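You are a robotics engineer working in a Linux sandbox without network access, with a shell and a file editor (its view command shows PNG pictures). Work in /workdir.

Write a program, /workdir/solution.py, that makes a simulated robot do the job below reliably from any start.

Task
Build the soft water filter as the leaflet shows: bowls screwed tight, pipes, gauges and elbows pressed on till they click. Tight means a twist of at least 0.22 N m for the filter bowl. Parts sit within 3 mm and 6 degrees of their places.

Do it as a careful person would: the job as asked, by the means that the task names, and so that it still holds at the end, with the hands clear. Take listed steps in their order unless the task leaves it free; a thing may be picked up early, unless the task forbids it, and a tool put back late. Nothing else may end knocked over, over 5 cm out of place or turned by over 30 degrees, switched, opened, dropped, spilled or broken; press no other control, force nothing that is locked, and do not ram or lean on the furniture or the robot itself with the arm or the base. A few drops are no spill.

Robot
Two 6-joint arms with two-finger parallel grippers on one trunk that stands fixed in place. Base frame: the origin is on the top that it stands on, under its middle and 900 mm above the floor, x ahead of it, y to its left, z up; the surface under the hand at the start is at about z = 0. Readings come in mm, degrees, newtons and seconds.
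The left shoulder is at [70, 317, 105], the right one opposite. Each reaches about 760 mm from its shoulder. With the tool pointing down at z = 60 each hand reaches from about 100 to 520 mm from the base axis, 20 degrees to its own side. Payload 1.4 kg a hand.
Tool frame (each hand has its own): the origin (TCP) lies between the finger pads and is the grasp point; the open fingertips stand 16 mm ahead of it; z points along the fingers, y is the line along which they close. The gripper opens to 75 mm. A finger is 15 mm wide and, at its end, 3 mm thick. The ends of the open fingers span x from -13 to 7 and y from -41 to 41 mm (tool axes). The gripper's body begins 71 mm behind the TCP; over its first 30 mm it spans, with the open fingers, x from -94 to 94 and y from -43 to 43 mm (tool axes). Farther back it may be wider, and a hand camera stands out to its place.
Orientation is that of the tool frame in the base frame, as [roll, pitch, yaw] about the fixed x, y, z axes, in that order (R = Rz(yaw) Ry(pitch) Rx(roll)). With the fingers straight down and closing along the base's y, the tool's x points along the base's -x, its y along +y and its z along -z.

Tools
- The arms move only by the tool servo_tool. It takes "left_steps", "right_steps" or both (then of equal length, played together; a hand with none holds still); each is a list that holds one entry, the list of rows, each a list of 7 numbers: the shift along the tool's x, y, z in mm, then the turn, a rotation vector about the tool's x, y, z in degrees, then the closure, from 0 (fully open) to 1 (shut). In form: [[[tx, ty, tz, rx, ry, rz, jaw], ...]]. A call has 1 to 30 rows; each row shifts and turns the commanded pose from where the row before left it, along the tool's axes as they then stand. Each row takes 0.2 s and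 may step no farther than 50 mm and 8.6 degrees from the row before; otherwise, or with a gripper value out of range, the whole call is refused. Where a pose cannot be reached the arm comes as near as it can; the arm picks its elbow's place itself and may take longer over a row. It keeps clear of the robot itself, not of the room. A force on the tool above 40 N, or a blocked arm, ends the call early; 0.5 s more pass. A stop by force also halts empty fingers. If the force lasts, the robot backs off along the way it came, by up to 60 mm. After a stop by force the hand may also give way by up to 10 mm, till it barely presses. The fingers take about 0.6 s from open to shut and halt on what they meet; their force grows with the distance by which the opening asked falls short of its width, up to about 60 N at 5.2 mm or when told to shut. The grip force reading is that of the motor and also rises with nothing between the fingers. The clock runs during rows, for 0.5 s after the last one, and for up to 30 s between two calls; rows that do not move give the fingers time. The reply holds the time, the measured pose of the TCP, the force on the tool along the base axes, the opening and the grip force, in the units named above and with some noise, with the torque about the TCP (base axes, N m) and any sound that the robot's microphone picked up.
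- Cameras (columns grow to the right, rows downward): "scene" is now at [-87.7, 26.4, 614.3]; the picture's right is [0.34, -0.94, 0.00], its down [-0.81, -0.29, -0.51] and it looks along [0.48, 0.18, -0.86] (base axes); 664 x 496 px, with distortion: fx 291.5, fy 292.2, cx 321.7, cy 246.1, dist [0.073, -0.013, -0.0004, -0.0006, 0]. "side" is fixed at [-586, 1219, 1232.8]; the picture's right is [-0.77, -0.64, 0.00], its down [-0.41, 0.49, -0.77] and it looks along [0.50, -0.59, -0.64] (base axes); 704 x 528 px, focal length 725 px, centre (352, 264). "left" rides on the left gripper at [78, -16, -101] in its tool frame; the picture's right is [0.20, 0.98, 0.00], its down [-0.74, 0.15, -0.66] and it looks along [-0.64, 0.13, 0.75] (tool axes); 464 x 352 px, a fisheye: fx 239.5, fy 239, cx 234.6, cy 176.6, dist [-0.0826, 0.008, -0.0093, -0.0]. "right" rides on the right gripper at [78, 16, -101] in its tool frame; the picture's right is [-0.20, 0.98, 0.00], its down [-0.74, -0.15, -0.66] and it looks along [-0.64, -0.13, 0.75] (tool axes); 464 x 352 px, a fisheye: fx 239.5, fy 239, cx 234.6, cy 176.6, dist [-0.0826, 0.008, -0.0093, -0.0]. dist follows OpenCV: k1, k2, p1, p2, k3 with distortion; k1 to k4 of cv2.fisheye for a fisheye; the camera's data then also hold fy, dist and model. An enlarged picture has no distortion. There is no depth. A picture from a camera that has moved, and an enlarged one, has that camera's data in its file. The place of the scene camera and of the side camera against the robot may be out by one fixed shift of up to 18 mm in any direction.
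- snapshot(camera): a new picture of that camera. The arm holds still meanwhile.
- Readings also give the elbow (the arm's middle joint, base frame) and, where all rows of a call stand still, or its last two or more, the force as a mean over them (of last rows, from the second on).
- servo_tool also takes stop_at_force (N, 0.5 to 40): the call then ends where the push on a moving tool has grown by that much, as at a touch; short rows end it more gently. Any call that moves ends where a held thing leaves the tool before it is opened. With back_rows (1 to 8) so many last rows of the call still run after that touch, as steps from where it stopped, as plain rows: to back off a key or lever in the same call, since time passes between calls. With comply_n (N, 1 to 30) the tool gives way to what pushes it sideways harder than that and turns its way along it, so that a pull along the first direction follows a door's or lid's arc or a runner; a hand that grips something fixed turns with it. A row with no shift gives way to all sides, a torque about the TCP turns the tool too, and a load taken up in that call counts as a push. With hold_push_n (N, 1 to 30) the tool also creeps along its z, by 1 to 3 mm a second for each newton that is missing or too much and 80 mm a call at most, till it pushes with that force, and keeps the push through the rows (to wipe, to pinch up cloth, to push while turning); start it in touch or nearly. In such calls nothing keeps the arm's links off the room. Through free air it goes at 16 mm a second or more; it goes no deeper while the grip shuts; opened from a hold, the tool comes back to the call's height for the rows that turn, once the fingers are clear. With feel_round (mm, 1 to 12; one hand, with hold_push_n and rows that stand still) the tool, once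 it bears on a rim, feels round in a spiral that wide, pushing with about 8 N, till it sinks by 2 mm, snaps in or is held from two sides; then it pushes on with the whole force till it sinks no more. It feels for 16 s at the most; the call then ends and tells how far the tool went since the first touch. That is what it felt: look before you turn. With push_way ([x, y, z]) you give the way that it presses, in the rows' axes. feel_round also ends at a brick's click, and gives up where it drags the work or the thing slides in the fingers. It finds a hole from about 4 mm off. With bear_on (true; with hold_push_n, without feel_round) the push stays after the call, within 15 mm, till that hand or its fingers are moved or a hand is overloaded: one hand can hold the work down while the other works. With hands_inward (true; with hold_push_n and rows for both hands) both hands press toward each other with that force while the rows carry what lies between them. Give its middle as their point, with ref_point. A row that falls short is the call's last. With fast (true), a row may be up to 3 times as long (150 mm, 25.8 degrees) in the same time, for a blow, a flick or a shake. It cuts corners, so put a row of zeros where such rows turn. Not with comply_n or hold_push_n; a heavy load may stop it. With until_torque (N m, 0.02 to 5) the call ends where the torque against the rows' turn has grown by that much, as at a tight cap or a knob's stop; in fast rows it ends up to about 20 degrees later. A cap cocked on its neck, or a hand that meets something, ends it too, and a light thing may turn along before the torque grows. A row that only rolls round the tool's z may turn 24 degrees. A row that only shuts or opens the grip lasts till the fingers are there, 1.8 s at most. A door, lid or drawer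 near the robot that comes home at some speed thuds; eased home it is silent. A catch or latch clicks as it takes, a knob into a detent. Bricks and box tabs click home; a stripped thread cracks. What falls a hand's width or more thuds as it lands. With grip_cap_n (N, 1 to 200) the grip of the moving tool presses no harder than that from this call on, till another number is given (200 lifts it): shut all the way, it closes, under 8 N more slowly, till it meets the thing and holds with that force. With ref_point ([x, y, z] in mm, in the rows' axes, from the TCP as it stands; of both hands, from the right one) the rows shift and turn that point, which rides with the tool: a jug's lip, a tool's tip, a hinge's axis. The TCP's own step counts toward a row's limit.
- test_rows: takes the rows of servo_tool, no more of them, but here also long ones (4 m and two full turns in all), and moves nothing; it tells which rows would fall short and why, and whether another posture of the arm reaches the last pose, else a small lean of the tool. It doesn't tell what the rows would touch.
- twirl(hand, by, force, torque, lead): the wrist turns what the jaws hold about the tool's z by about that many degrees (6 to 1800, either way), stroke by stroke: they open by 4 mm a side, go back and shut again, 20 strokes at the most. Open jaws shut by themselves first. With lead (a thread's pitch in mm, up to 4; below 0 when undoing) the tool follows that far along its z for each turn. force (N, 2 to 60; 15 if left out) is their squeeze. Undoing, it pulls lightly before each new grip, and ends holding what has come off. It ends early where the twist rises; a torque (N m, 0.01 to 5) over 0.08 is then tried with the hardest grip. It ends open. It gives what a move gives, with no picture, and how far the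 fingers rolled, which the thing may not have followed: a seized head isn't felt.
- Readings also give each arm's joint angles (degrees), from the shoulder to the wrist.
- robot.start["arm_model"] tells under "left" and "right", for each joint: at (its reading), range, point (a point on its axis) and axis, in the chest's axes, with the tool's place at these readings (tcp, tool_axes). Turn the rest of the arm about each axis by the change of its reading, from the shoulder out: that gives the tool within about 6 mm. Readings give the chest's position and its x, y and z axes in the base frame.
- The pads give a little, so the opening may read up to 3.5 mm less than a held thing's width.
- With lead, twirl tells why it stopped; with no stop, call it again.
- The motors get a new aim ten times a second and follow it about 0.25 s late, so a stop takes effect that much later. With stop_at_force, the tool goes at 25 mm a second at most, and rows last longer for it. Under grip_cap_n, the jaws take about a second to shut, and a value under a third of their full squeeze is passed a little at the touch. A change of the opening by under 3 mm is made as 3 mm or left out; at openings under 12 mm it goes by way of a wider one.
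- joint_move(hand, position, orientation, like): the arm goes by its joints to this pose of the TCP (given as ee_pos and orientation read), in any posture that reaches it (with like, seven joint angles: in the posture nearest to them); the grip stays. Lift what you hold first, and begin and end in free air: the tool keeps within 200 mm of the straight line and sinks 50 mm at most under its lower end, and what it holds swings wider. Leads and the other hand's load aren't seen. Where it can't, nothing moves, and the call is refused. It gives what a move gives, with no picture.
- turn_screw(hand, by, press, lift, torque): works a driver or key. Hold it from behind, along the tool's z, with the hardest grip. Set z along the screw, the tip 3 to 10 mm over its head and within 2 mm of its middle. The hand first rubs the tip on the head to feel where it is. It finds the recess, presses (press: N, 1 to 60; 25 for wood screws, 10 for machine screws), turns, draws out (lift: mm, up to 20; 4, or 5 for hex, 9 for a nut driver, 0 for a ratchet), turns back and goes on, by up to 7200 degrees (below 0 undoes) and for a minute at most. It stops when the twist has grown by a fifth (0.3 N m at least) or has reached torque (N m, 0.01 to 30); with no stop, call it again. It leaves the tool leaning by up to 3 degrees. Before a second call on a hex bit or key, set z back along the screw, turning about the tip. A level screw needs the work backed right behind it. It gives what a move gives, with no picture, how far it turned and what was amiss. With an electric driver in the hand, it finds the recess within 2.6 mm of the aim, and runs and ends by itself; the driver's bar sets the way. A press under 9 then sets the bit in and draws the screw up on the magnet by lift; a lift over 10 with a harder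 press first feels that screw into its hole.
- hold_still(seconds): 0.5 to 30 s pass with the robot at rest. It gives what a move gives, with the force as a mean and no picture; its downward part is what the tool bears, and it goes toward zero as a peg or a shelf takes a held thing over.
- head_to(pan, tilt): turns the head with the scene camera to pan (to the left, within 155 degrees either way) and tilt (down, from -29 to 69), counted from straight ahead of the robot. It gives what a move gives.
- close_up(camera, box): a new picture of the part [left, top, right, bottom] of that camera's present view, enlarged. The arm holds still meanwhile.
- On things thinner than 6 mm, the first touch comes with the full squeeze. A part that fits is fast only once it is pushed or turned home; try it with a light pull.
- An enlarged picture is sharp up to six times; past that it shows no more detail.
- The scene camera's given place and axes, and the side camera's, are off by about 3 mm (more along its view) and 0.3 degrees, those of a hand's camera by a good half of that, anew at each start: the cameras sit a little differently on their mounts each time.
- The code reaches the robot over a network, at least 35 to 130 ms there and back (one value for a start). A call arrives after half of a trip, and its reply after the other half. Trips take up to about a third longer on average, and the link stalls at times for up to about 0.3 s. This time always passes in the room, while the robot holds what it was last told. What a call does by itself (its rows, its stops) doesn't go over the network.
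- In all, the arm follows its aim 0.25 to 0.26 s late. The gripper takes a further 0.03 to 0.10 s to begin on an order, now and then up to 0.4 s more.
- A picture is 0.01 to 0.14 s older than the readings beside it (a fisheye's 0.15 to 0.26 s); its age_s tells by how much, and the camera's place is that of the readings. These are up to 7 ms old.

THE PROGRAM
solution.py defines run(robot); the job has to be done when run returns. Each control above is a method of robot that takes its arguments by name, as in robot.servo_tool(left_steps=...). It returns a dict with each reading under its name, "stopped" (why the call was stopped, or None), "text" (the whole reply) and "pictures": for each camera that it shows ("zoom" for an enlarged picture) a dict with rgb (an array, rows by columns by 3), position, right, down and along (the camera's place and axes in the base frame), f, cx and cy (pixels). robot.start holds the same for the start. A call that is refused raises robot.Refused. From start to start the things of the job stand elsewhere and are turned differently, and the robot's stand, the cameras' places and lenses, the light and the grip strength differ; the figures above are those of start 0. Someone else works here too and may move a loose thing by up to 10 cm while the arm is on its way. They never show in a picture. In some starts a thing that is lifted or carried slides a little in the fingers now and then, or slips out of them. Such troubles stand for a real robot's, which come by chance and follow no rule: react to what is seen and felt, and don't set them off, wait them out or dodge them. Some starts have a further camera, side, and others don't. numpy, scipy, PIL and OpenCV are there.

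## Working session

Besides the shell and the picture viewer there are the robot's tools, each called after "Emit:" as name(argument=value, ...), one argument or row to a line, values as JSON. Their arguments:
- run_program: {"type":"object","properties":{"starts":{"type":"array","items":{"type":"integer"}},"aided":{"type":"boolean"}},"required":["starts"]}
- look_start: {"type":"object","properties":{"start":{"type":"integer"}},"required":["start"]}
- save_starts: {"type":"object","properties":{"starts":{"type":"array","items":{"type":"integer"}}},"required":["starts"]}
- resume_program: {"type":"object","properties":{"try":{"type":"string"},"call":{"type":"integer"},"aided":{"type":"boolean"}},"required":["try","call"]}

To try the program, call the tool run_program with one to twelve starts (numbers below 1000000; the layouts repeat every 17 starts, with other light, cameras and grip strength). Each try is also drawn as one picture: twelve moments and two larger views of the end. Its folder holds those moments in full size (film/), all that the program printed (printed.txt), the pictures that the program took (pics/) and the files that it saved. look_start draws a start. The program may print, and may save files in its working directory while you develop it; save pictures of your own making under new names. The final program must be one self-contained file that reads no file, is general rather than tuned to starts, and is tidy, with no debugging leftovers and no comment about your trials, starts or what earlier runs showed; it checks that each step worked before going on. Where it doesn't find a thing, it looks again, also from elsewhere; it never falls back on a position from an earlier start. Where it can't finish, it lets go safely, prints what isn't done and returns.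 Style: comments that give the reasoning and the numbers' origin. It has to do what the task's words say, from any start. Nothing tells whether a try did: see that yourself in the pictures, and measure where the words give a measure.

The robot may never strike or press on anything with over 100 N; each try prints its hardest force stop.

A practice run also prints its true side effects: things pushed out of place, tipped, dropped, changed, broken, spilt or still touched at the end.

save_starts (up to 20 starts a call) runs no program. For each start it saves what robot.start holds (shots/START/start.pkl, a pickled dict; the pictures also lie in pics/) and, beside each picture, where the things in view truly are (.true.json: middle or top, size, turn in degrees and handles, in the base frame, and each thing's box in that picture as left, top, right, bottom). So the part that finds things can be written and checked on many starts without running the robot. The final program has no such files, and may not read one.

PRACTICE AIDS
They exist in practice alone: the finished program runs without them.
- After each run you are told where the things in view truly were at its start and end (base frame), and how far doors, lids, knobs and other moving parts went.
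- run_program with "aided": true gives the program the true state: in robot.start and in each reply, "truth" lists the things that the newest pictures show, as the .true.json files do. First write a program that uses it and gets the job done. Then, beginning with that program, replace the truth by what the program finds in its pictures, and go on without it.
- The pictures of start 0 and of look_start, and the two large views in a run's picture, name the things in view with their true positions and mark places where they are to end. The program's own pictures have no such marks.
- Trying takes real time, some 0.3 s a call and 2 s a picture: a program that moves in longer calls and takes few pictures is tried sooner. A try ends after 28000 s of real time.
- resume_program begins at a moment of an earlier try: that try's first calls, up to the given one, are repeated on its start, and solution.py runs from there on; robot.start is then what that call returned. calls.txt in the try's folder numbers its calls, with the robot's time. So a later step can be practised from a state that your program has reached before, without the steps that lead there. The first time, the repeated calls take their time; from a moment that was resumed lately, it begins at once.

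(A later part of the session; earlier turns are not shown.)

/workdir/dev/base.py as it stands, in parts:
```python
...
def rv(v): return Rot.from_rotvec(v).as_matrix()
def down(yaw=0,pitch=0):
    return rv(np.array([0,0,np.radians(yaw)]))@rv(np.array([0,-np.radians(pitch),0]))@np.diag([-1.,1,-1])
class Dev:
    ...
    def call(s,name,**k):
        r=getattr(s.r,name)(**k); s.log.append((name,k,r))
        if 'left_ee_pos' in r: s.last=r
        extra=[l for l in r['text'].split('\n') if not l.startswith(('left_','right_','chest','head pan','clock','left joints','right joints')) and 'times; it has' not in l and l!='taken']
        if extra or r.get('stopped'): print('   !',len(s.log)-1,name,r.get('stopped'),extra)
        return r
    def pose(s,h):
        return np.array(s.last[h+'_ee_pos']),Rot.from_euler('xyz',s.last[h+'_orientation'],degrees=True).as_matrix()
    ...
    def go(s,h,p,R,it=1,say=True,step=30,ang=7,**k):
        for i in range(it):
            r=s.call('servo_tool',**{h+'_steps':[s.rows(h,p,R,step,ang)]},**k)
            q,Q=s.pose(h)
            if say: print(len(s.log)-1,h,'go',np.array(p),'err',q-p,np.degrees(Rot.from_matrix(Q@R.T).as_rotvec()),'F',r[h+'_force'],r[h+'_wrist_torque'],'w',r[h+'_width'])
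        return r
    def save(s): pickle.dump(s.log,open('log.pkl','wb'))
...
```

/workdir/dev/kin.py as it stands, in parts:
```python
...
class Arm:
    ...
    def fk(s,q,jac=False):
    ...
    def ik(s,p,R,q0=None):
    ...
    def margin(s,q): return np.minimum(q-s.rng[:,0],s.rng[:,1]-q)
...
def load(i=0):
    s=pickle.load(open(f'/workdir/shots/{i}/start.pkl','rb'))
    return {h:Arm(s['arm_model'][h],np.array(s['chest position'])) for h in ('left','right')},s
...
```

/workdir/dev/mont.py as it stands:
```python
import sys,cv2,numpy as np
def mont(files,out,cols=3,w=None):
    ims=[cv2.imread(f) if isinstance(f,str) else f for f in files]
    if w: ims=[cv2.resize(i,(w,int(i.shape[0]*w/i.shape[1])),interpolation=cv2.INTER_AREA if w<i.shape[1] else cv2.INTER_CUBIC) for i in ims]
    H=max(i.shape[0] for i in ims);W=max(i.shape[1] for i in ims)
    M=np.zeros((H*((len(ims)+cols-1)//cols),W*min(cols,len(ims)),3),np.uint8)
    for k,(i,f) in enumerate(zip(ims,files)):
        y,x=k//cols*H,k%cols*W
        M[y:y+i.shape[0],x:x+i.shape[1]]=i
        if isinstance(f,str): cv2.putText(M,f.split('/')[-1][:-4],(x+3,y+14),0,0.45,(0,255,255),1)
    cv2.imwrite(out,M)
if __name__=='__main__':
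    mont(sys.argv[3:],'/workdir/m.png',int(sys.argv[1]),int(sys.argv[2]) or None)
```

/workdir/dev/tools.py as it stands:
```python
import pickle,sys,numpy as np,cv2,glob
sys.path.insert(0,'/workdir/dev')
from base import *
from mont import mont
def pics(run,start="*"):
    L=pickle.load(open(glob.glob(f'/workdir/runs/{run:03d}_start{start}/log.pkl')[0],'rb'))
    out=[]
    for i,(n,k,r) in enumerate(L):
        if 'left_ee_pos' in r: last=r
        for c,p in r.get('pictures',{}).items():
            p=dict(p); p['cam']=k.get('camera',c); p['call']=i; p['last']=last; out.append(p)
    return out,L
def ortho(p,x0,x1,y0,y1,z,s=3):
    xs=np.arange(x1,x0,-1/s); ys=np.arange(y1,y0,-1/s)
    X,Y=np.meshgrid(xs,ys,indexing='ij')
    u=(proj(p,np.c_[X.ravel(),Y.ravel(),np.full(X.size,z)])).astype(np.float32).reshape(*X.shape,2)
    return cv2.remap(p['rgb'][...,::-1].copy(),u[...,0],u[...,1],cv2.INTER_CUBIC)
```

View /workdir/m.png

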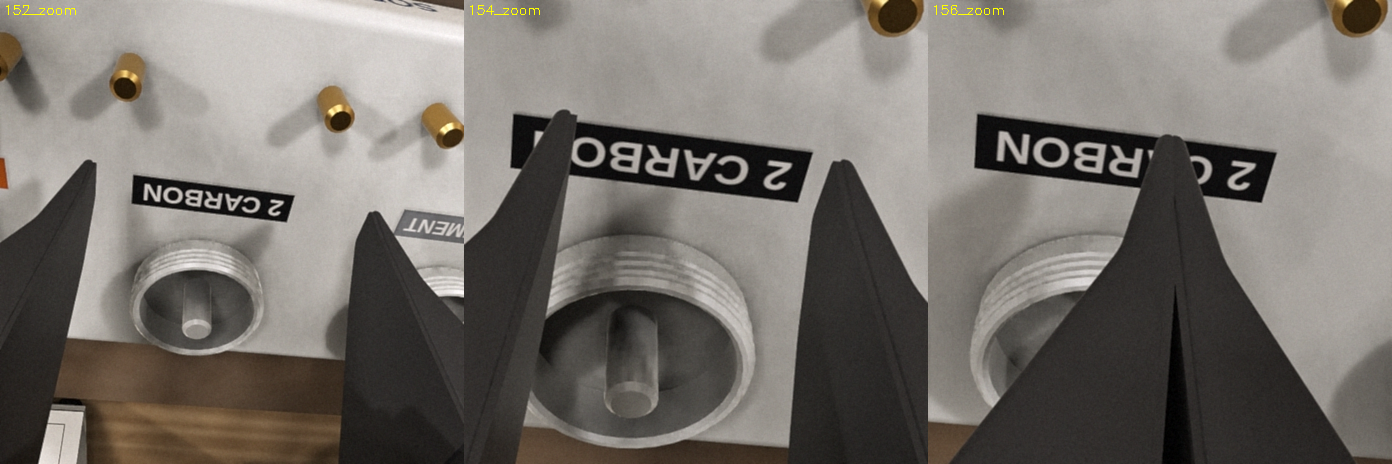

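```bash
cd /workdir
cd dev; cat > e5.py <<'EOF'
import sys; sys.path.insert(0,'/workdir/dev')
import kin
def run(robot):
    d=Dev(robot); d.scene=robot.start['pictures']['scene']; h='left'
    a=kin.Arm(robot.start['arm_model'][h],np.array(robot.start['chest position']))
    d.go('left',[200,450,190],down(30,15),say=False)
    d.jaw[h]=1
    d.go('left',[260,300,190],down(0,20),say=False)
    def seq(steps):
        p,R=d.pose(h); q=np.array(d.last[h+'_joint angles'])[[0,1,3,4,5,6]]
        for dp,dr in steps:
            R1=rv(np.radians(dr))@R
            d.call('servo_tool',left_steps=[[[*map(float,R.T@dp),*map(float,R.T@dr),1]]+[[0]*6+[1]]*4]); p=p+dp; R=R1
            q,ok=a.ik(p,R,q); d.log[-1][1]['qc']=q.copy()
            print(p,d.pose(h)[0],d.last['left_orientation'],d.last['left_force'],d.last['left_wrist_torque'])
    z=np.zeros(3)
    d.go(h,[322,225,70],down(0,0),it=2,say=False)
    seq([(np.array([0,0,-10.]),z)]*5+[(z,np.array([0,0,6.])),(z,np.array([0,0,-6.])),(z,np.array([6.,0,0])),(z,np.array([-6.,0,0]))]+[(np.array([0,0,25.]),z)]*2)
    d.go(h,[300,225,100],down(0,0),say=False)
    d.go(h,[240,280,100],down(0,0),say=False)
    d.go(h,[245,280,35],down(0,0),it=2,say=False)
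    seq([(np.array([10.,0,0]),z)]*5+[(np.array([-25.,0,0]),z)]*2)
    d.go(h,[240,280,100],down(0,0),say=False)
    d.go(h,[330,-5,100],down(-45,10),say=False)
    d.go(h,[330,-5,35],down(-45,10),it=2,say=False)
    seq([(np.array([0,10.,0]),z)]*5+[(np.array([0,-25.,0]),z)]*2)
    d.go(h,[330,-5,100],down(-45,10),say=False)
    d.call('snapshot',camera='scene')
    d.save()
EOF
cat base.py e5.py > ../solution.py
```

```text
(no output)
```

Emit:
run_program(
  starts=[6],
)

```text
start 6: the program ran to its end; ended at 56 s after 39 calls; force stops 0; side effects: none; picture: runs/007_start6/film.png
truly, at the start (base frame, mm): filter block middle [335.0, 180.0, 35.0], turned -90.0 degrees; sealing ring middle [340.0, -155.0, 19.0], turned -90.0 degrees; sediment cartridge middle [350.0, 480.0, 47.0], turned -90.0 degrees; sealing ring middle [340.0, -240.0, 19.0], turned -90.0 degrees; carbon cartridge middle [350.0, 565.0, 47.0], turned -90.0 degrees; sealing ring middle [440.0, -240.0, 19.0], turned -90.0 degrees; resin cartridge middle [350.0, 395.0, 47.0], turned -90.0 degrees; filter bowl middle [445.0, 395.0, 55.0], turned -90.0 degrees; filter bowl middle [445.0, 480.0, 55.0], turned -90.0 degrees; filter bowl middle [445.0, 565.0, 55.0], turned -90.0 degrees; inlet elbow middle [250.0, 558.0, 26.0], turned -90.0 degrees; outlet elbow middle [250.0, -238.0, 26.0], turned -90.0 degrees; pressure gauge middle [250.0, 480.0, 27.0], turned -90.0 degrees; link pipe middle [250.0, 402.0, 25.0], turned -90.0 degrees; pressure gauge middle [250.0, -160.0, 27.0], turned -90.0 degrees; link pipe middle [440.0, -150.0, 25.0], turned -90.0 degrees
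truly, at the end (base frame, mm): filter block middle [335.0, 180.0, 35.0], turned -90.0 degrees; sealing ring middle [340.0, -155.0, 19.0], turned -90.0 degrees; sediment cartridge middle [350.0, 480.0, 47.0], turned -90.0 degrees; sealing ring middle [340.0, -240.0, 19.0], turned -90.0 degrees; carbon cartridge middle [350.0, 565.0, 47.0], turned -90.0 degrees; sealing ring middle [440.0, -240.0, 19.0], turned -90.0 degrees; resin cartridge middle [350.0, 395.0, 47.0], turned -90.0 degrees; filter bowl middle [445.0, 395.0, 55.0], turned -90.0 degrees; filter bowl middle [445.0, 480.0, 55.0], turned -90.0 degrees; filter bowl middle [445.0, 565.0, 55.0], turned -90.0 degrees; inlet elbow middle [250.0, 558.0, 26.0], turned -90.0 degrees; outlet elbow middle [250.0, -237.0, 26.0], turned -90.0 degrees; pressure gauge middle [250.0, 480.0, 27.0], turned -90.0 degrees; link pipe middle [250.0, 402.0, 25.0], turned -90.0 degrees; pressure gauge middle [250.0, -160.0, 27.0], turned -90.0 degrees; link pipe middle [440.0, -150.0, 25.0], turned -90.0 degrees
[324.9 224.8  59.1] [328.3 224.   64.1] [180.0, 0.6, -179.7] [-0.4, 0.2, -0.5] [0.0, 0.02, 0.0]
[324.9 224.8  49.1] [327.9 223.5  54. ] [-180.0, 0.4, -179.7] [1.2, 0.7, 2.8] [0.06, -0.01, 0.0]
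[324.9 224.8  39.1] [328.  223.6  53.3] [180.0, 0.6, -179.7] [2.0, 0.3, 10.3] [0.01, -0.07, -0.01]
[324.9 224.8  29.1] [327.9 223.7  52.7] [-179.9, 1.0, -179.7] [0.5, 0.7, 18.2] [0.05, -0.06, -0.02]
[324.9 224.8  19.1] [327.8 223.7  52.2] [-179.7, 1.6, -179.7] [1.7, 1.7, 22.8] [0.07, 0.11, 0.0]
[324.9 224.8  19.1] [327.9 224.   52.1] [-179.5, 1.6, -174.9] [-0.1, 1.5, 22.0] [0.04, 0.11, -0.06]
[324.9 224.8  19.1] [327.8 223.8  52. ] [-179.0, 1.7, -178.4] [0.0, 3.0, 22.4] [-0.02, 0.12, 0.06]
[324.9 224.8  19.1] [328.  222.1  52.6] [175.3, 2.0, -179.8] [-0.3, 1.1, 22.3] [-0.04, 0.12, -0.01]
[324.9 224.8  19.1] [328.  223.5  52.2] [-179.9, 1.7, -179.8] [1.6, 1.3, 23.6] [0.05, 0.12, -0.01]
[324.9 224.8  44.1] [327.5 223.4  53.6] [180.0, 1.6, -179.8] [-1.7, 0.7, 6.1] [0.03, 0.01, -0.02]
[324.9 224.8  69.1] [323.7 224.8  68. ] [179.6, 0.0, -179.8] [-0.5, 0.5, -1.6] [0.04, 0.01, 0.0]
[254.1 279.4  36.4] [244.4 279.7  36.9] [179.9, -1.7, 179.7] [-2.7, -0.7, 4.4] [-0.02, -0.11, -0.02]
[264.1 279.4  36.4] [244.7 280.   37.5] [179.8, -4.2, 179.7] [-3.6, -0.9, 4.8] [0.02, -0.13, 0.02]
[274.1 279.4  36.4] [244.9 280.1  38.2] [179.7, -6.5, 179.8] [-4.4, -0.5, 3.9] [0.05, -0.16, -0.02]
[284.1 279.4  36.4] [245.2 280.3  39. ] [179.6, -8.8, 179.8] [-6.8, -0.7, 3.3] [0.03, -0.12, 0.05]
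[294.1 279.4  36.4] [245.6 280.6  39.4] [179.6, -11.2, 179.7] [-7.3, -1.1, 2.8] [0.09, -0.09, -0.03]
[269.1 279.4  36.4] [244.7 280.2  38.4] [-179.9, -6.2, 179.7] [-1.7, -0.2, 6.0] [0.08, -0.15, -0.01]
[244.1 279.4  36.4] [240.6 279.7  33.4] [-179.6, -1.4, 179.8] [1.3, -1.1, 2.8] [-0.01, -0.08, -0.02]
[331.    4.7  34.1] [329.2   0.6  28.3] [-180.0, 9.5, 134.6] [0.3, -2.8, 0.9] [0.02, -0.02, 0.04]
[331.   14.7  34.1] [329.4   2.3  28.6] [-178.9, 10.9, 134.5] [1.4, -4.1, 0.8] [0.08, -0.02, 0.01]
[331.   24.7  34.1] [329.3   2.8  29.3] [-177.7, 12.4, 134.5] [0.3, -6.7, 0.9] [0.1, -0.03, 0.06]
[331.   34.7  34.1] [329.    3.6  29.9] [-176.4, 13.9, 134.4] [0.1, -8.2, -1.3] [0.14, 0.01, 0.06]
[331.   44.7  34.1] [329.9   5.2  32.6] [-175.3, 15.4, 134.4] [-0.2, -9.2, 0.3] [0.12, -0.01, 0.05]
[331.   19.7  34.1] [329.7   4.7  33. ] [-177.3, 12.8, 134.6] [-0.5, -1.0, -0.9] [-0.02, 0.02, -0.04]
[331.   -5.3  34.1] [326.8  -3.1  28.3] [-179.4, 9.5, 134.5] [-2.0, 1.8, -0.9] [-0.03, 0.0, -0.02]
```

```bash
cd /workdir/dev; python3 -c "
from tools import *
import kin
np.set_printoptions(precision=3)
P,L=pics(7); s=L[0][2]; a=kin.Arm(s['arm_model']['left'],np.array(s['chest position']))
X=[];Y=[];E=[];G=[]
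for n,k,r in L:
    if 'left_ee_pos' in r:
        q=np.array(r['left_joint angles'])[[0,1,3,4,5,6]]; p,R,J,_,_=a.fk(q,True); E.append(p-r['left_ee_pos'])
    if 'qc' in k:
        X.append(k['qc']-q); Y.append(J.T@np.r_[np.array(r['left_force'])/1000,r['left_wrist_torque']])
X=np.array(X);Y=np.array(Y)
for sl in (slice(0,11),slice(11,18),slice(18,25)):
  print([ (round(float(np.polyfit(X[sl,j],Y[sl,j],1)[0]),3),round(float(np.ptp(X[sl,j])),1),round(float(np.std(Y[sl,j]-np.polyval(np.polyfit(X[sl,j],Y[sl,j],1),X[sl,j]))),3)) for j in range(6)])
print(np.abs(E).max(0),np.std(E,0))
"
```

```text
[(-0.75, 0.7, 0.199), (-1.573, 3.7, 0.79), (-1.309, 4.5, 0.449), (-0.137, 5.9, 0.296), (0.088, 1.0, 0.066), (-0.053, 1.8, 0.034)]
[(-0.155, 0.8, 0.069), (0.156, 1.3, 0.283), (-1.528, 2.0, 0.189), (-0.209, 8.5, 0.282), (0.176, 0.4, 0.065), (-0.063, 0.7, 0.024)]
[(-1.138, 2.2, 0.147), (0.562, 1.6, 0.25), (-1.037, 2.8, 0.167), (-0.251, 5.3, 0.551), (-0.188, 4.4, 0.173), (-0.171, 2.2, 0.036)]
[0.577 0.74  0.375] [0.216 0.208 0.17 ]
```

```bash
mkdir -p /workdir/dev/src; cd /workdir/dev/src; cat > a_head.py <<'EOF'
"""Builds the soft water filter in the order of its leaflet.

Lengths are in mm, angles in degrees, forces in N and torques in N m.
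"""
import itertools

import cv2
import numpy as np
from scipy.spatial import ConvexHull

# ---------------------------------------------------------------------------
# Poses (4 x 4 matrices)
# ---------------------------------------------------------------------------

X_AXIS, Y_AXIS, UP = np.eye(3)
RAD = np.pi / 180


def turn(vector):
    """The rotation matrix of a rotation vector."""
    return cv2.Rodrigues(np.asarray(vector, float) * RAD)[0]


def angle_vector(rotation):
    """The rotation vector of a rotation matrix."""
    return cv2.Rodrigues(np.ascontiguousarray(rotation))[0].ravel() / RAD


def pose(place=(0, 0, 0), rotation=None):
    result = np.eye(4)
    result[:3, 3] = place
    if rotation is not None:
        result[:3, :3] = rotation
    return result


def inverse(frame):
    return pose(-frame[:3, :3].T @ frame[:3, 3], frame[:3, :3].T)


def apply(frame, points):
    return np.asarray(points, float) @ frame[:3, :3].T + frame[:3, 3]


def nudged(frame, step):
    """The frame shifted by step[:3] and turned about its origin by step[3:], in outer axes."""
    return pose(frame[:3, 3] + step[:3], turn(step[3:]) @ frame[:3, :3])


def difference(frame, start):
    """The step that nudges start into frame."""
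    return np.r_[frame[:3, 3] - start[:3, 3], angle_vector(frame[:3, :3] @ start[:3, :3].T)]


def raised(frame, height):
    return pose(frame[:3, 3] + height * UP, frame[:3, :3])


def unit(vectors):
    return vectors / (np.linalg.norm(vectors, axis=-1, keepdims=True) + 1e-12)


def heading(vector):
    return np.arctan2(vector[1], vector[0]) / RAD


def tilt(frame):
    """The angle between the frame's z and the vertical."""
    return np.arccos(np.clip(frame[2, 2], -1, 1)) / RAD


def lever(arm):
    """Carries a step of a rigid body from one point to another that lies `arm` away."""
    result = np.eye(6)
    result[:3, 3:] = np.cross(np.eye(3), arm).T * RAD
    return result


def spread(shift, height, lean, spin):
    """The covariance of a pose: sideways, upward, tilt and turn about the vertical."""
    return np.diag(np.square([shift, shift, height, lean, lean, spin], dtype=float))


EOF
cat > b_shapes.py <<'EOF'
# ---------------------------------------------------------------------------
# Shapes. Sizes were measured on enlarged pictures of the kit and the gripper.
# ---------------------------------------------------------------------------

class Solid:
    """A convex body, for telling what is hidden and what is in the way."""

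    def __init__(self, points):
        self.points = np.asarray(points, float)
        planes = np.unique(ConvexHull(self.points).equations.round(4), axis=0)
        self.normals, self.offsets = planes[:, :3].T, planes[:, 3]

    def distance(self, points):
        """Never more than the true distance; negative inside."""
        return (points @ self.normals + self.offsets).max(-1)

    def hides(self, eye, points, margin):
        """Which lines of sight pass through the body, grown by the margin."""
        near = eye @ self.normals + self.offsets - margin
        fall = near - (points @ self.normals + self.offsets - margin)
        fall[np.abs(fall) < 1e-9] = 1e-9
        crossing = near / fall
        enters = np.where(fall > 0, crossing, 0).max(-1)
        return enters < np.where(fall < 0, crossing, 1).min(-1).clip(max=1)


def circle(count):
    angles = np.linspace(0, 2 * np.pi, count, endpoint=False)
    return np.c_[np.cos(angles), np.sin(angles), 0 * angles]


def box(x, y, z):
    return Solid(list(itertools.product(x, y, z)))


def drum(profile, frame=np.eye(4)):
    """The convex body that (radius, height) pairs sweep about the frame's z."""
    return Solid(apply(frame, np.vstack([r * circle(20) + z * UP for r, z in profile])))


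def edges(points, along, outward, colour):
    """Edge samples, one a row: place, direction, the side away from `colour`, its number."""
    rows = np.empty((len(points), 10))
    rows[:, :3], rows[:, 3:6], rows[:, 6:9] = points, along, outward
    rows[:, 9] = list(COLOURS).index(colour)
    return rows


class Lathe:
    """A turned surface. The profile runs up its outside as (radius, height, colour from here on).

    A change of colour shows as an edge even where it is not on the outline.
    """

    def __init__(self, profile, frame=np.eye(4), count=48, closed=False):
        self.frame, self.count, self.closed = frame, count, closed
        self.corners = np.array([corner[:2] for corner in profile], float)
        self.colours = [corner[2] for corner in profile]
        runs = np.roll(self.corners, -1, 0) - self.corners
        self.lengths, self.runs = np.linalg.norm(runs, axis=1), unit(runs)
        self.faces = len(profile) - (not closed)

    def outline(self, eye):
        """The edges seen from the eye, before asking what hides them."""
        eye = apply(inverse(self.frame), eye)
        radial, rows = circle(self.count), []
        around = np.cross(UP, radial)
        for i in range(self.faces):
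            (r, z), (dr, dz), colour = self.corners[i], self.runs[i], self.colours[i]
            if dz > 0.3 and self.lengths[i] > 2:
                # Where the line of sight grazes this cone.
                cosine = (r + dr * (eye[2] - z) / dz) / (np.hypot(*eye[:2]) + 1e-9)
                count = int(np.clip(self.lengths[i] * self.count / 60, 2, 20))
                runs = (np.arange(count)[:, None] + 0.5) * self.lengths[i] / count
                for side in (-1, 1) if abs(cosine) < 1 else ():
                    angle = heading(eye) * RAD + side * np.arccos(cosine)
                    out = np.array([np.cos(angle), np.sin(angle), 0])
                    along = dr * out + dz * UP
                    rows.append(edges(r * out + z * UP + runs * along, along, out, colour))
            if r == 0 or not (i or self.closed):
                continue
            # The rim between this face and the one before it.
            (br, bz), before = self.runs[i - 1], self.colours[i - 1]
            points = r * radial + z * UP
            lower, upper = bz * radial - br * UP, dz * radial - dr * UP
            sees_lower = ((eye - points) * lower).sum(1) > 0
            sees_upper = ((eye - points) * upper).sum(1) > 0
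            convex = br * dz - bz * dr > 1e-6
            onward = (br + dr) * radial + (bz + dz) * UP
            for chosen, outward, inside in (
                    (sees_lower & ~sees_upper & convex, lower + upper, before),
                    (sees_upper & ~sees_lower & convex, lower + upper, colour),
                    (sees_lower & sees_upper & (before != colour), -onward, colour)):
                rows.append(edges(points[chosen], around[chosen], outward[chosen], inside))
        rows = np.vstack(rows)
        rows[:, :9] = (rows[:, :9].reshape(-1, 3) @ self.frame[:3, :3].T).reshape(-1, 9)
        rows[:, :3] += self.frame[:3, 3]
        return rows


class Shape:
    """A part: its origin is the middle of its mouth, with z up when it is fitted."""

    def __init__(self, colour, lathes, solids, height, radius, period=0, opaque=True):
        self.colour, self.lathes, self.solids = colour, lathes, solids
        self.height, self.radius, self.opaque = height, radius, opaque
        self.period = period  # the turn about z after which it looks the same; 0 if round

    def outline(self, eye):
        rows = np.vstack([lathe.outline(eye) for lathe in self.lathes])
        for solid in self.solids if self.opaque else ():
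            rows = rows[~solid.hides(eye, rows[:, :3], -0.25)]
        return rows


def tube(radius, low, high, chamfer, colour):
    """The profile of a chamfered cylinder."""
    return [(0, low, colour), (radius - chamfer, low, colour), (radius, low + chamfer, colour),
            (radius, high - chamfer, colour), (radius - chamfer, high, colour), (0, high, colour)]


def body(profile, frame=np.eye(4)):
    return drum([corner[:2] for corner in profile if corner[0]], frame)


def make_ring():
    section = [(26.5 + 2.6 * np.sin(a), 2.5 - 2.6 * np.cos(a), "red")
               for a in (np.arange(8) + 0.5) * np.pi / 4]
    return Shape("red", [Lathe(section, count=64, closed=True)], [drum([(29, 0), (29, 5)])],
                 5, 29, opaque=False)


def make_cartridge(colour):
    profile = tube(18, 0, 75, 0.8, colour)
    return Shape(colour, [Lathe(profile)], [body(profile)], 75, 18)


def make_bowl():
    collar, glass = tube(28, 0, 12, 0.8, "navy"), tube(27, 11, 81, 0.1, "glass")
    cap = tube(28.3, 80, 92, 0.3, "navy")
    cap[3:5] = [(28.3, 89, "navy"), (25.3, 92, "navy")]
    collar[4:] = [(27, 12, "navy"), (26, 12, "navy")]
    return Shape("navy", [Lathe(collar), Lathe(glass[2:4]), Lathe(cap)],
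                 [body(collar), body(glass), body(cap)], 92, 28.5)


def make_gauge():
    socket, case = tube(9, 0, 15, 0.6, "brass"), tube(17, 20, 36, 1.5, "steel")
    case[4] = (15.4, 36, "white")
    return Shape("white", [Lathe(socket[:4]), Lathe(case)],
                 [drum([(9, 0), (9, 20)]), body(case)], 36, 17)


def make_link():
    post, bar = tube(9, 0, 32, 0.9, "grey"), tube(6.5, -8, 8, 0.1, "grey")
    pieces = [(post, pose((0, -16, 0))), (post, pose((0, 16, 0))),
              (bar[2:4], pose((0, 0, 24), turn((-90, 0, 0))))]
    return Shape("grey", [Lathe(*piece) for piece in pieces],
                 [body(*piece) for piece in pieces], 32, 25, period=180)


def make_elbow(colour):
    """The spout points along y."""
    pieces = [(tube(9, 0, 34, 0.9, colour), np.eye(4)),
              (tube(6.5, 7, 24, 0.5, colour)[2:], pose((0, 0, 26), turn((-90, 0, 0))))]
    return Shape(colour, [Lathe(*piece) for piece in pieces],
                 [body(*piece) for piece in pieces], 34, 24, period=360)


class BlockShape:
    """The origin is the middle of the top; x points to the necks and y to the inlet."""

    colour = "white"
    THICKNESS, FILLET = 28, 5.2
    NECKS = [np.array([32., y, 0]) for y in (90, 0, -90)]  # sediment, carbon, resin
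    NECK_HEIGHT, SPIGOT_HEIGHT = 13, 24
    NIPPLES = [np.array([-46., y, 0]) for y in (140, 98, 60, 28, -28, -60, -98, -140)]
    NIPPLE_HEIGHT = 13.6

    def __init__(self):
        nipple = [(3.9, 0, "brass"), (3.9, self.NIPPLE_HEIGHT - 1.4, "brass"),
                  (2.5, self.NIPPLE_HEIGHT, "brass"), (0, self.NIPPLE_HEIGHT, "brass")]
        self.lathes = [Lathe([(5, 0, "white")] + nipple, pose(at), 20) for at in self.NIPPLES]
        self.slab = box((-70, 70), (-160, 160), (-self.THICKNESS, 0))
        self.studs = [body(nipple, pose(at)) for at in self.NIPPLES]
        for at in self.NECKS:
            self.studs += [drum([(23.5, 0), (23.5, self.NECK_HEIGHT)], pose(at)),
                           drum([(5, 0), (5, self.SPIGOT_HEIGHT)], pose(at))]
        self.solids = [self.slab] + self.studs
        rows, radial = [], circle(24)
        for neck in self.NECKS:
            label = np.array([-7.8, neck[1], 0])
            for side in (-1, 1):
                rows.append(edges(label + side * 5.45 * X_AXIS + np.outer(range(-24, 25, 4), Y_AXIS),
                                  Y_AXIS, -side * X_AXIS, "white"))
                rows.append(edges(label + side * 25.9 * Y_AXIS + np.outer(range(-4, 5, 2), X_AXIS),
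                                  X_AXIS, -side * Y_AXIS, "white"))
            rows.append(edges(neck + 20.35 * radial + self.NECK_HEIGHT * UP,
                              np.cross(UP, radial), -radial, "white"))
        self.marks = np.vstack(rows)

    def outline(self, eye):
        rows = [self.marks] + [lathe.outline(eye) for lathe in self.lathes]
        for out, along, half, length in ((X_AXIS, Y_AXIS, 70, 150), (Y_AXIS, X_AXIS, 160, 60)):
            for outward in (out, -out):
                # The line of sight grazes the rounded edge, unless it sees the side below.
                axis = outward * (half - self.FILLET) - self.FILLET * UP
                normal = unit(np.cross(along, axis - eye))
                normal *= np.sign(normal @ outward)
                if normal[2] > 0.05:
                    runs = np.outer(range(-length, length + 1, 6), along)
                    rows.append(edges(axis + self.FILLET * normal + runs, along, normal, "white"))
        rows = np.vstack(rows)
        for solid in self.studs:
            rows = rows[~solid.hides(eye, rows[:, :3], -0.25)]
        return rows


# A finger's cross-sections: (z, x of its back, x of its front, its thickness), in tool axes.
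FINGER = [(16, -3, 7, 3), (-4, -23, 8, 7), (-24, -42, 9, 14), (-44, -70, 10, 23), (-62, -94, 11, 28)]
FINGER_SOLIDS = [Solid([(x, y, z) for z, back, front, thickness in pair
                        for x in (back, front) for y in (0, thickness)])
                 for pair in zip(FINGER, FINGER[1:])]
PALM_SOLID = box((-94, 12), (-66, 66), (-88, -60))


def hand_solids(tool, opening):
    """The gripper as (pose, solids) pairs."""
    left = tool @ pose((0, opening / 2, 0))
    right = tool @ pose((0, -opening / 2, 0), np.diag([1., -1, 1]))
    return [(left, FINGER_SOLIDS), (right, FINGER_SOLIDS), (tool, [PALM_SOLID])]


EOF
cat > c_vision.py <<'EOF'
# ---------------------------------------------------------------------------
# Vision: fitting a shape's outline to pictures
# ---------------------------------------------------------------------------

# Colours once the block is balanced to grey: the middle and half the range of log(R/G),
# the same of log(B/G), and the least and the most brightness (0 to 255).
COLOURS = {
    "red": (1.15, 0.5, -0.25, 0.3, 35, 255),
    "orange": (0.68, 0.22, -0.95, 0.4, 45, 255),
    "brass": (0.42, 0.25, -0.95, 0.5, 20, 255),
    "green": (-0.9, 0.6, -0.8, 0.5, 25, 255),
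    "blue": (-0.9, 0.6, 0.75, 0.35, 35, 255),
    "navy": (-0.45, 0.35, 0.4, 0.28, 12, 110),
    "glass": (-0.2, 0.2, 0.14, 0.16, 35, 190),
    "white": (0.02, 0.07, -0.04, 0.09, 120, 255),
    "grey": (0, 0.06, 0.03, 0.08, 50, 160),
    "black": (0, 0.15, 0, 0.15, 0, 42),
    "steel": (0.1, 0.2, -0.1, 0.25, 40, 255),
}


def likeness(rgb, colour):
    """How well pixels match a colour, from 0 to 1."""
    red, red_range, blue, blue_range, least, most = COLOURS[colour]
    logs = np.log(np.maximum(rgb, 0) + 8)  # the 8 calms the noise of dark pixels
    level = np.log(np.maximum(rgb, 0).mean(-1) + 8)
    dim = np.maximum(np.log(least + 8) - level, level - np.log(most + 8)).clip(min=0)
    off = (((logs[..., 0] - logs[..., 1] - red) / red_range) ** 2
           + ((logs[..., 2] - logs[..., 1] - blue) / blue_range) ** 2 + (dim / 0.15) ** 2)
    return 1 / (1 + (off / 2) ** 2)


def sample(image, pixels):
    """Reads an image at a two-dimensional array of pixel positions."""
    pixels = pixels.astype(np.float32)
    return cv2.remap(image, pixels[..., 0], pixels[..., 1], cv2.INTER_LINEAR,
                     borderMode=cv2.BORDER_REPLICATE)


def camera_pose(picture):
    """The camera's pose as the robot reports it (its axes come rounded)."""
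    left, _, right = np.linalg.svd(np.array([picture[k] for k in ("right", "down", "along")]).T)
    return pose(picture["position"], left @ right)


class View:
    """A picture together with the best estimate of its camera's pose."""

    def __init__(self, picture, frame, balance=1.0):
        self.picture, self.frame = picture, frame
        self.image = cv2.GaussianBlur((picture["rgb"] * balance).astype(np.float32), (0, 0), 0.8)
        self.size = np.array(self.image.shape[1::-1])

    def project(self, points):
        data = self.picture
        x, y, z = np.moveaxis(apply(inverse(self.frame), points), -1, 0)
        if data.get("model") == "fisheye":
            radius = np.hypot(x, y) + 1e-9
            angle = np.arctan2(radius, z).clip(max=1.35)  # the polynomial folds back further out
            scale = angle * np.polyval([*data["dist"][::-1], 1], angle ** 2) / radius
            x, y = x * scale, y * scale
        else:
            x, y = x / np.maximum(z, 1), y / np.maximum(z, 1)
            if "dist" in data:
                k1, k2, p1, p2, k3 = data["dist"]
                square = np.minimum(x * x + y * y, 3)
                scale = 1 + square * (k1 + square * (k2 + square * k3))
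                x, y = (x * scale + 2 * p1 * x * y + p2 * (square + 2 * x * x),
                        y * scale + 2 * p2 * x * y + p1 * (square + 2 * y * y))
        return np.stack([data["f"] * x + data["cx"], data.get("fy", data["f"]) * y + data["cy"]], -1)

    def shows(self, points, border=4):
        pixels = self.project(points)
        ahead = unit(points - self.frame[:3, 3]) @ self.frame[:3, 2]
        # The fisheye's image circle ends 60 degrees off its axis.
        return ((pixels > border) & (pixels < self.size - border)).all(-1) & (ahead > 0.52)


def hidden(eye, points, bodies, margin=1.5):
    """Which points lie behind any of the (pose, solids) pairs."""
    result = np.zeros(len(points), bool)
    for frame, solids in bodies:
        back = np.linalg.inv(frame)
        local_eye, local = apply(back, eye), apply(back, points)
        for solid in solids:
            result |= solid.hides(local_eye, local, margin)
    return result


class Outline:
    """A shape's visible edge samples in one view, and how they move with its pose."""

    def __init__(self, view, frame, rows):
        rows = rows[view.shows(apply(frame, rows[:, :3]))]
        self.view, self.rows, self.colours = view, rows, rows[:, 9].astype(int)
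        points = apply(frame, rows[:, :3])
        self.pixels = view.project(points)
        slope = np.stack([view.project(points + 0.1 * axis) - self.pixels for axis in np.eye(3)], -1) * 10
        along = np.einsum("nij,nj->ni", slope, rows[:, 3:6] @ frame[:3, :3].T)
        outward = np.einsum("nij,nj->ni", slope, rows[:, 6:9] @ frame[:3, :3].T)
        normals = unit(along[:, ::-1] * (-1, 1))
        self.normals = normals * np.sign((normals * outward).sum(1, keepdims=True))
        self.scale = np.linalg.norm(slope, axis=(1, 2)) / np.sqrt(2)  # pixels per mm
        self.motion = np.concatenate([slope, np.cross((points - frame[:3, 3])[:, None], slope) * RAD], -1)

    def match(self, rgb):
        """The likeness of readings (one row a sample) to each sample's own colour."""
        result = np.zeros(rgb.shape[:-1])
        for number in np.unique(self.colours):
            chosen = self.colours == number
            result[chosen] = likeness(rgb[chosen], list(COLOURS)[number])
        return result

    def rough_step(self, covariance):
        """The step within the covariance that best lays the outline over edges of its colours.

        Each sample scores a grid of shifts once; thousands of poses then cost one look-up each.
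        """
        view, half = self.view, 16
        drift = np.sqrt(np.einsum("nij,jk,nik->n", self.motion, covariance, self.motion) / 2)
        cell = max(1.0, 3 * np.median(drift) / half)
        image = cv2.GaussianBlur(view.image, (0, 0), 0.6 * cell)
        grid = np.stack(np.meshgrid(*[np.arange(-half, half + 1)] * 2, indexing="ij"), -1).reshape(-1, 2)
        keep = slice(None, None, len(self.pixels) // 250 + 1)
        part = self.subset(keep)
        places = part.pixels[:, None] + cell * grid
        across = max(2, 1.5 * cell) * part.normals[:, None]
        inner, outer = sample(image, places - across), sample(image, places + across)
        contrast = np.linalg.norm(inner - outer, axis=-1)
        inside, outside = part.match(inner), part.match(outer)
        scores = contrast / (contrast + 25) * (0.3 + 0.7 * inside) + 0.5 * (inside - outside)
        root, random = np.linalg.cholesky(covariance), np.random.default_rng(0)
        motion = part.motion @ root / cell
        tries, rows = random.normal(0, 1.3, (3000, 6)), np.arange(len(scores))
        for width in (0.5, 0.3, 0.2, 0.1, 0.05):
            cells = np.rint(np.tensordot(tries, motion, (1, 2))).astype(int).clip(-half, half) + half
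            merit = scores[rows, cells[..., 0] * (2 * half + 1) + cells[..., 1]].mean(1)
            best = tries[np.argsort(0.004 * (tries ** 2).sum(1) - merit)[:15]]
            tries = np.vstack([best, np.repeat(best, 60, 0) + random.normal(0, width, (900, 6))])
        return root @ best[0]

    def subset(self, chosen):
        part = object.__new__(Outline)
        part.__dict__ = {name: value if name == "view" else value[chosen]
                         for name, value in self.__dict__.items()}
        return part

    def nearest_edges(self, reach):
        """For each sample the best edge within reach (mm): offset (pixels), weight, colour match."""
        reach = np.maximum(reach * self.scale, 1.6)[:, None]
        half = 2 * int(reach.max() + 4)
        offsets = np.arange(-half, half + 1) / 2
        rgb = sample(self.view.image, self.pixels[:, None] + offsets[:, None] * self.normals[:, None])
        contrast = np.linalg.norm(np.roll(rgb, 2, 1) - np.roll(rgb, -2, 1), axis=-1)
        inside = np.roll(self.match(rgb), 5, 1)
        before, after = np.roll(contrast, 1, 1), np.roll(contrast, -1, 1)
        peak = (contrast >= before) & (contrast > after) & (np.abs(offsets) <= reach)
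        # A contrast of 6 levels over two pixels is the least that stands out from the grain.
        merit = peak * (contrast > 6) * contrast / (contrast + 20) * (0.3 + 0.7 * inside)
        best = (np.arange(len(rgb)), (merit * np.exp(-(offsets / reach) ** 2)).argmax(1))
        bend = np.minimum(before - 2 * contrast + after, -1e-6)[best]
        offset = offsets[best[1]] + 0.5 * np.clip((before - after)[best] / (2 * bend), -0.5, 0.5)
        return offset, np.minimum(1, 2 * merit[best]), inside[:, half]


class Fit:
    """A shape's pose in pictures taken from one place, given a guess and its covariance.

    frame, covariance: the result. information: what the pictures alone tell.
    support: the share of the visible outline that lies on edges; colour: that has its colour;
    seen: the share of the outline that is visible at all.
    """

    def __init__(self, views, shape, guess, covariance, bodies=(), rough=True):
        self.views, self.shape, self.bodies = views, shape, bodies
        self.frame, self.covariance, self.information = guess, covariance, np.zeros((6, 6))
        self.support = self.colour = self.seen = self.quality = self.count = 0
        outlines = self.outlines()
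        if not outlines:
            return
        if rough:
            self.frame = nudged(guess, outlines[0].rough_step(covariance))
        prior = np.linalg.inv(covariance)
        for reach in (3, 2, 1.2, 0.8, 0.6):
            outlines = self.outlines()
            if not outlines:
                return
            offset, weight, colour = np.hstack([line.nearest_edges(reach) for line in outlines])
            motion = np.vstack([np.einsum("ni,nij->nj", line.normals, line.motion) for line in outlines])
            scale = np.concatenate([line.scale for line in outlines])
            # An edge is placed to 0.3 pixels, the model to 0.1 mm. Neighbours err alike,
            # so all the samples together count as no more than 40.
            noise = np.hypot(0.3, 0.1 * scale)
            trust = weight * min(1, 40 / len(weight)) / noise ** 2
            strayed, step = difference(self.frame, guess), np.zeros(6)
            for width in np.array([0.6, 0.4, 0.25, 0.25]) * reach:
                share = trust / (1 + ((offset - motion @ step) / np.maximum(width * scale, noise)) ** 2) ** 2
                self.information = motion.T * share @ motion
                step = np.linalg.solve(self.information + prior, motion.T * share @ offset - prior @ strayed)
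            self.frame = nudged(self.frame, step)
        self.covariance = np.linalg.inv(self.information + prior)
        self.residual = np.where(weight > 0, (offset - motion @ step) / scale, np.nan)
        on_edge = (weight > 0.15) & (np.abs(offset - motion @ step) < np.maximum(0.9, 0.35 * scale))
        self.support, self.colour, self.count = on_edge.mean(), colour.mean(), on_edge.sum()
        self.quality = self.support * (0.3 + 0.7 * self.colour) * min(1, self.seen / 0.5)
        self.lines = outlines

    def outlines(self):
        eye = self.views[0].frame[:3, 3]
        rows = self.shape.outline(apply(inverse(self.frame), eye))
        visible = rows[~hidden(eye, apply(self.frame, rows[:, :3]), self.bodies)]
        outlines = [Outline(view, self.frame, visible) for view in self.views]
        self.seen = max(len(line.rows) for line in outlines) / len(rows)
        return [line for line in outlines if len(line.rows) >= 12]


SHAPES = {
    "ring": make_ring(),
    "sediment cartridge": make_cartridge("white"),
    "carbon cartridge": make_cartridge("black"),
    "resin cartridge": make_cartridge("orange"),
    "bowl": make_bowl(),
    "link pipe": make_link(),
    "gauge": make_gauge(),
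    "inlet elbow": make_elbow("blue"),
    "outlet elbow": make_elbow("green"),
}
BLOCK = BlockShape()


EOF
cd ..; cat > lib.py <<'EOF'
import glob as _g
exec(compile(''.join(open(f).read() for f in sorted(_g.glob('/workdir/dev/src/*.py'))),'/workdir/dev/_all.py','exec'))
open('/workdir/dev/_all.py','w').write(''.join(open(f).read() for f in sorted(_g.glob('/workdir/dev/src/*.py'))))
import pickle,time,sys,json
from mont import mont
np.set_printoptions(precision=1,suppress=True,linewidth=200)
def pics(run,start='*'):
    L=pickle.load(open(_g.glob(f'/workdir/runs/{run:03d}_start{start}/log.pkl')[0],'rb')); out=[]
    for i,e in enumerate(L):
        n,k,r=e[:3]
        if 'left_ee_pos' in r: last=r
        for c,p in r.get('pictures',{}).items():
            p=dict(p); p['cam']=k.get('camera',c); p['call']=i; p['last']=last; out.append(p)
    return out,L
def readtool(p,h=None):
    from scipy.spatial.transform import Rotation as Rot
    h=h or p['cam']; return pose(p['last'][h+'_ee_pos'],Rot.from_euler('xyz',p['last'][h+'_orientation'],degrees=True).as_matrix())
def show(fits,vi=0,crop=True,size=460,view=None):
    fits=fits if isinstance(fits,list) else [fits]; v=view or fits[0].views[vi]; im=v.picture['rgb'][...,::-1].copy(); U=[]
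    for f in fits:
        eye=v.frame[:3,3]; rows=f.shape.outline(apply(inverse(f.frame),eye)); X=apply(f.frame,rows[:,:3]); hid=hidden(eye,X,f.bodies); U+=list(zip(v.project(X),hid))
    P=np.array([u for u,_ in U]); H,W=im.shape[:2]; x0=y0=0; s=size/max(H,W)
    if crop:
        lo=np.maximum(P.min(0),0);hi=np.minimum(P.max(0),[W,H]); c=(lo+hi)/2; r=max((hi-lo).max()*.62,10); x0,y0=c-r; s=size/(2*r)
    M=np.array([[s,0,-x0*s],[0,s,-y0*s]]); im=cv2.warpAffine(im,M,(size,size if crop else int(H*s)),flags=cv2.INTER_CUBIC)
    for u,hid in U:
        if np.abs(u).max()<5000: cv2.circle(im,(int((u[0]-x0)*s*16),int((u[1]-y0)*s*16)),16,(0,0,255) if hid else (0,255,255),-1,cv2.LINE_AA,4)
    cv2.putText(im,'s%.2f c%.2f v%.2f q%.2f'%(fits[0].support,fits[0].colour,fits[0].seen,fits[0].quality),(3,im.shape[0]-6),0,.5,(255,255,0),1)
    return im
EOF
cat > t1.py <<'EOF'
from lib import *
P,L=pics(4)
ims=[]
for i,k,at,yaw in((4,'sediment cartridge',(350,480,9),0),(6,'gauge',(250,480,9),0),(7,'link pipe',(250,402,9),0),(8,'inlet elbow',(250,550,9),0),(9,'bowl',(445,395,9),0),(10,'bowl',(445,395,9),0),(16,'ring',(340,-155,16),0),(17,'link pipe',(440,-150,9),0),(18,'gauge',(250,-160,9),0),(19,'outlet elbow',(250,-230,9),180),(15,'ring',(340,-155,16),0),(21,'bowl',(440,402,9),0)):
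    p=P[i]; v=View(p,camera_pose(p)); t=time.time()
    f=Fit([v],SHAPES[k],pose(at,turn((0,0,yaw))),spread(7,5,3,4),hand_solids(readtool(p),75) if p['cam']!='scene' else [])
    print(k,difference(f.frame,pose(at,turn((0,0,yaw)))),np.sqrt(np.diag(f.covariance)),round(time.time()-t,2)); ims.append(show(f))
mont(ims,'../m.png',4)
EOF
python3 t1.py
```

```text
sediment cartridge [-0.3  9.4  8.2  0.4 -0.7 -0. ] [0.4 0.1 0.1 0.2 0.7 4. ] 0.07
gauge [ 1.7  8.1  5.7  0.8 -6.4  0. ] [0.2 0.1 0.2 0.5 0.2 4. ] 0.12
link pipe [ 3.5  8.5  3.5  0.8 -1.5  1.4] [0.2 0.1 0.2 0.2 0.4 0.3] 0.14
inlet elbow [ 0.8  8.3  4.4 -0.9  0.2 -1.6] [0.3 0.2 0.3 0.4 0.6 0.4] 0.1
bowl [11.5  3.2 -1.5 -2.4 -0.4  0. ] [0.3 0.3 0.1 0.2 0.2 4. ] 0.1
bowl [ 6.5  1.  -1.6 -1.4 -1.1  0. ] [0.1 0.2 0.3 0.2 0.2 4. ] 0.1
ring [-1.  -4.3 -0.7 -4.8  0.1  0. ] [0.1 0.1 0.3 0.7 0.9 4. ] 0.09
link pipe [-1.3 -4.7 -3.6 -1.5  2.5  0.1] [0.2 0.1 0.2 0.2 0.4 0.3] 0.13
gauge [ 5.6 -7.9 -7.8 -2.   1.   0. ] [0.3 0.1 0.1 0.2 0.2 4. ] 0.1
outlet elbow [ 4.5 -7.3 -5.2 -0.8  2.7  3.7] [0.5 0.2 0.1 0.4 0.9 0.9] 0.09
ring [ 2.2 -3.3 -6.  -1.1  1.5  0. ] [0.3 0.1 0.1 0.2 0.1 4. ] 0.09
bowl [-1.3 -0.1 -1.  -0.2  0.1 -0. ] [2.5 1.6 2.2 0.3 0.4 4. ] 0.1
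```

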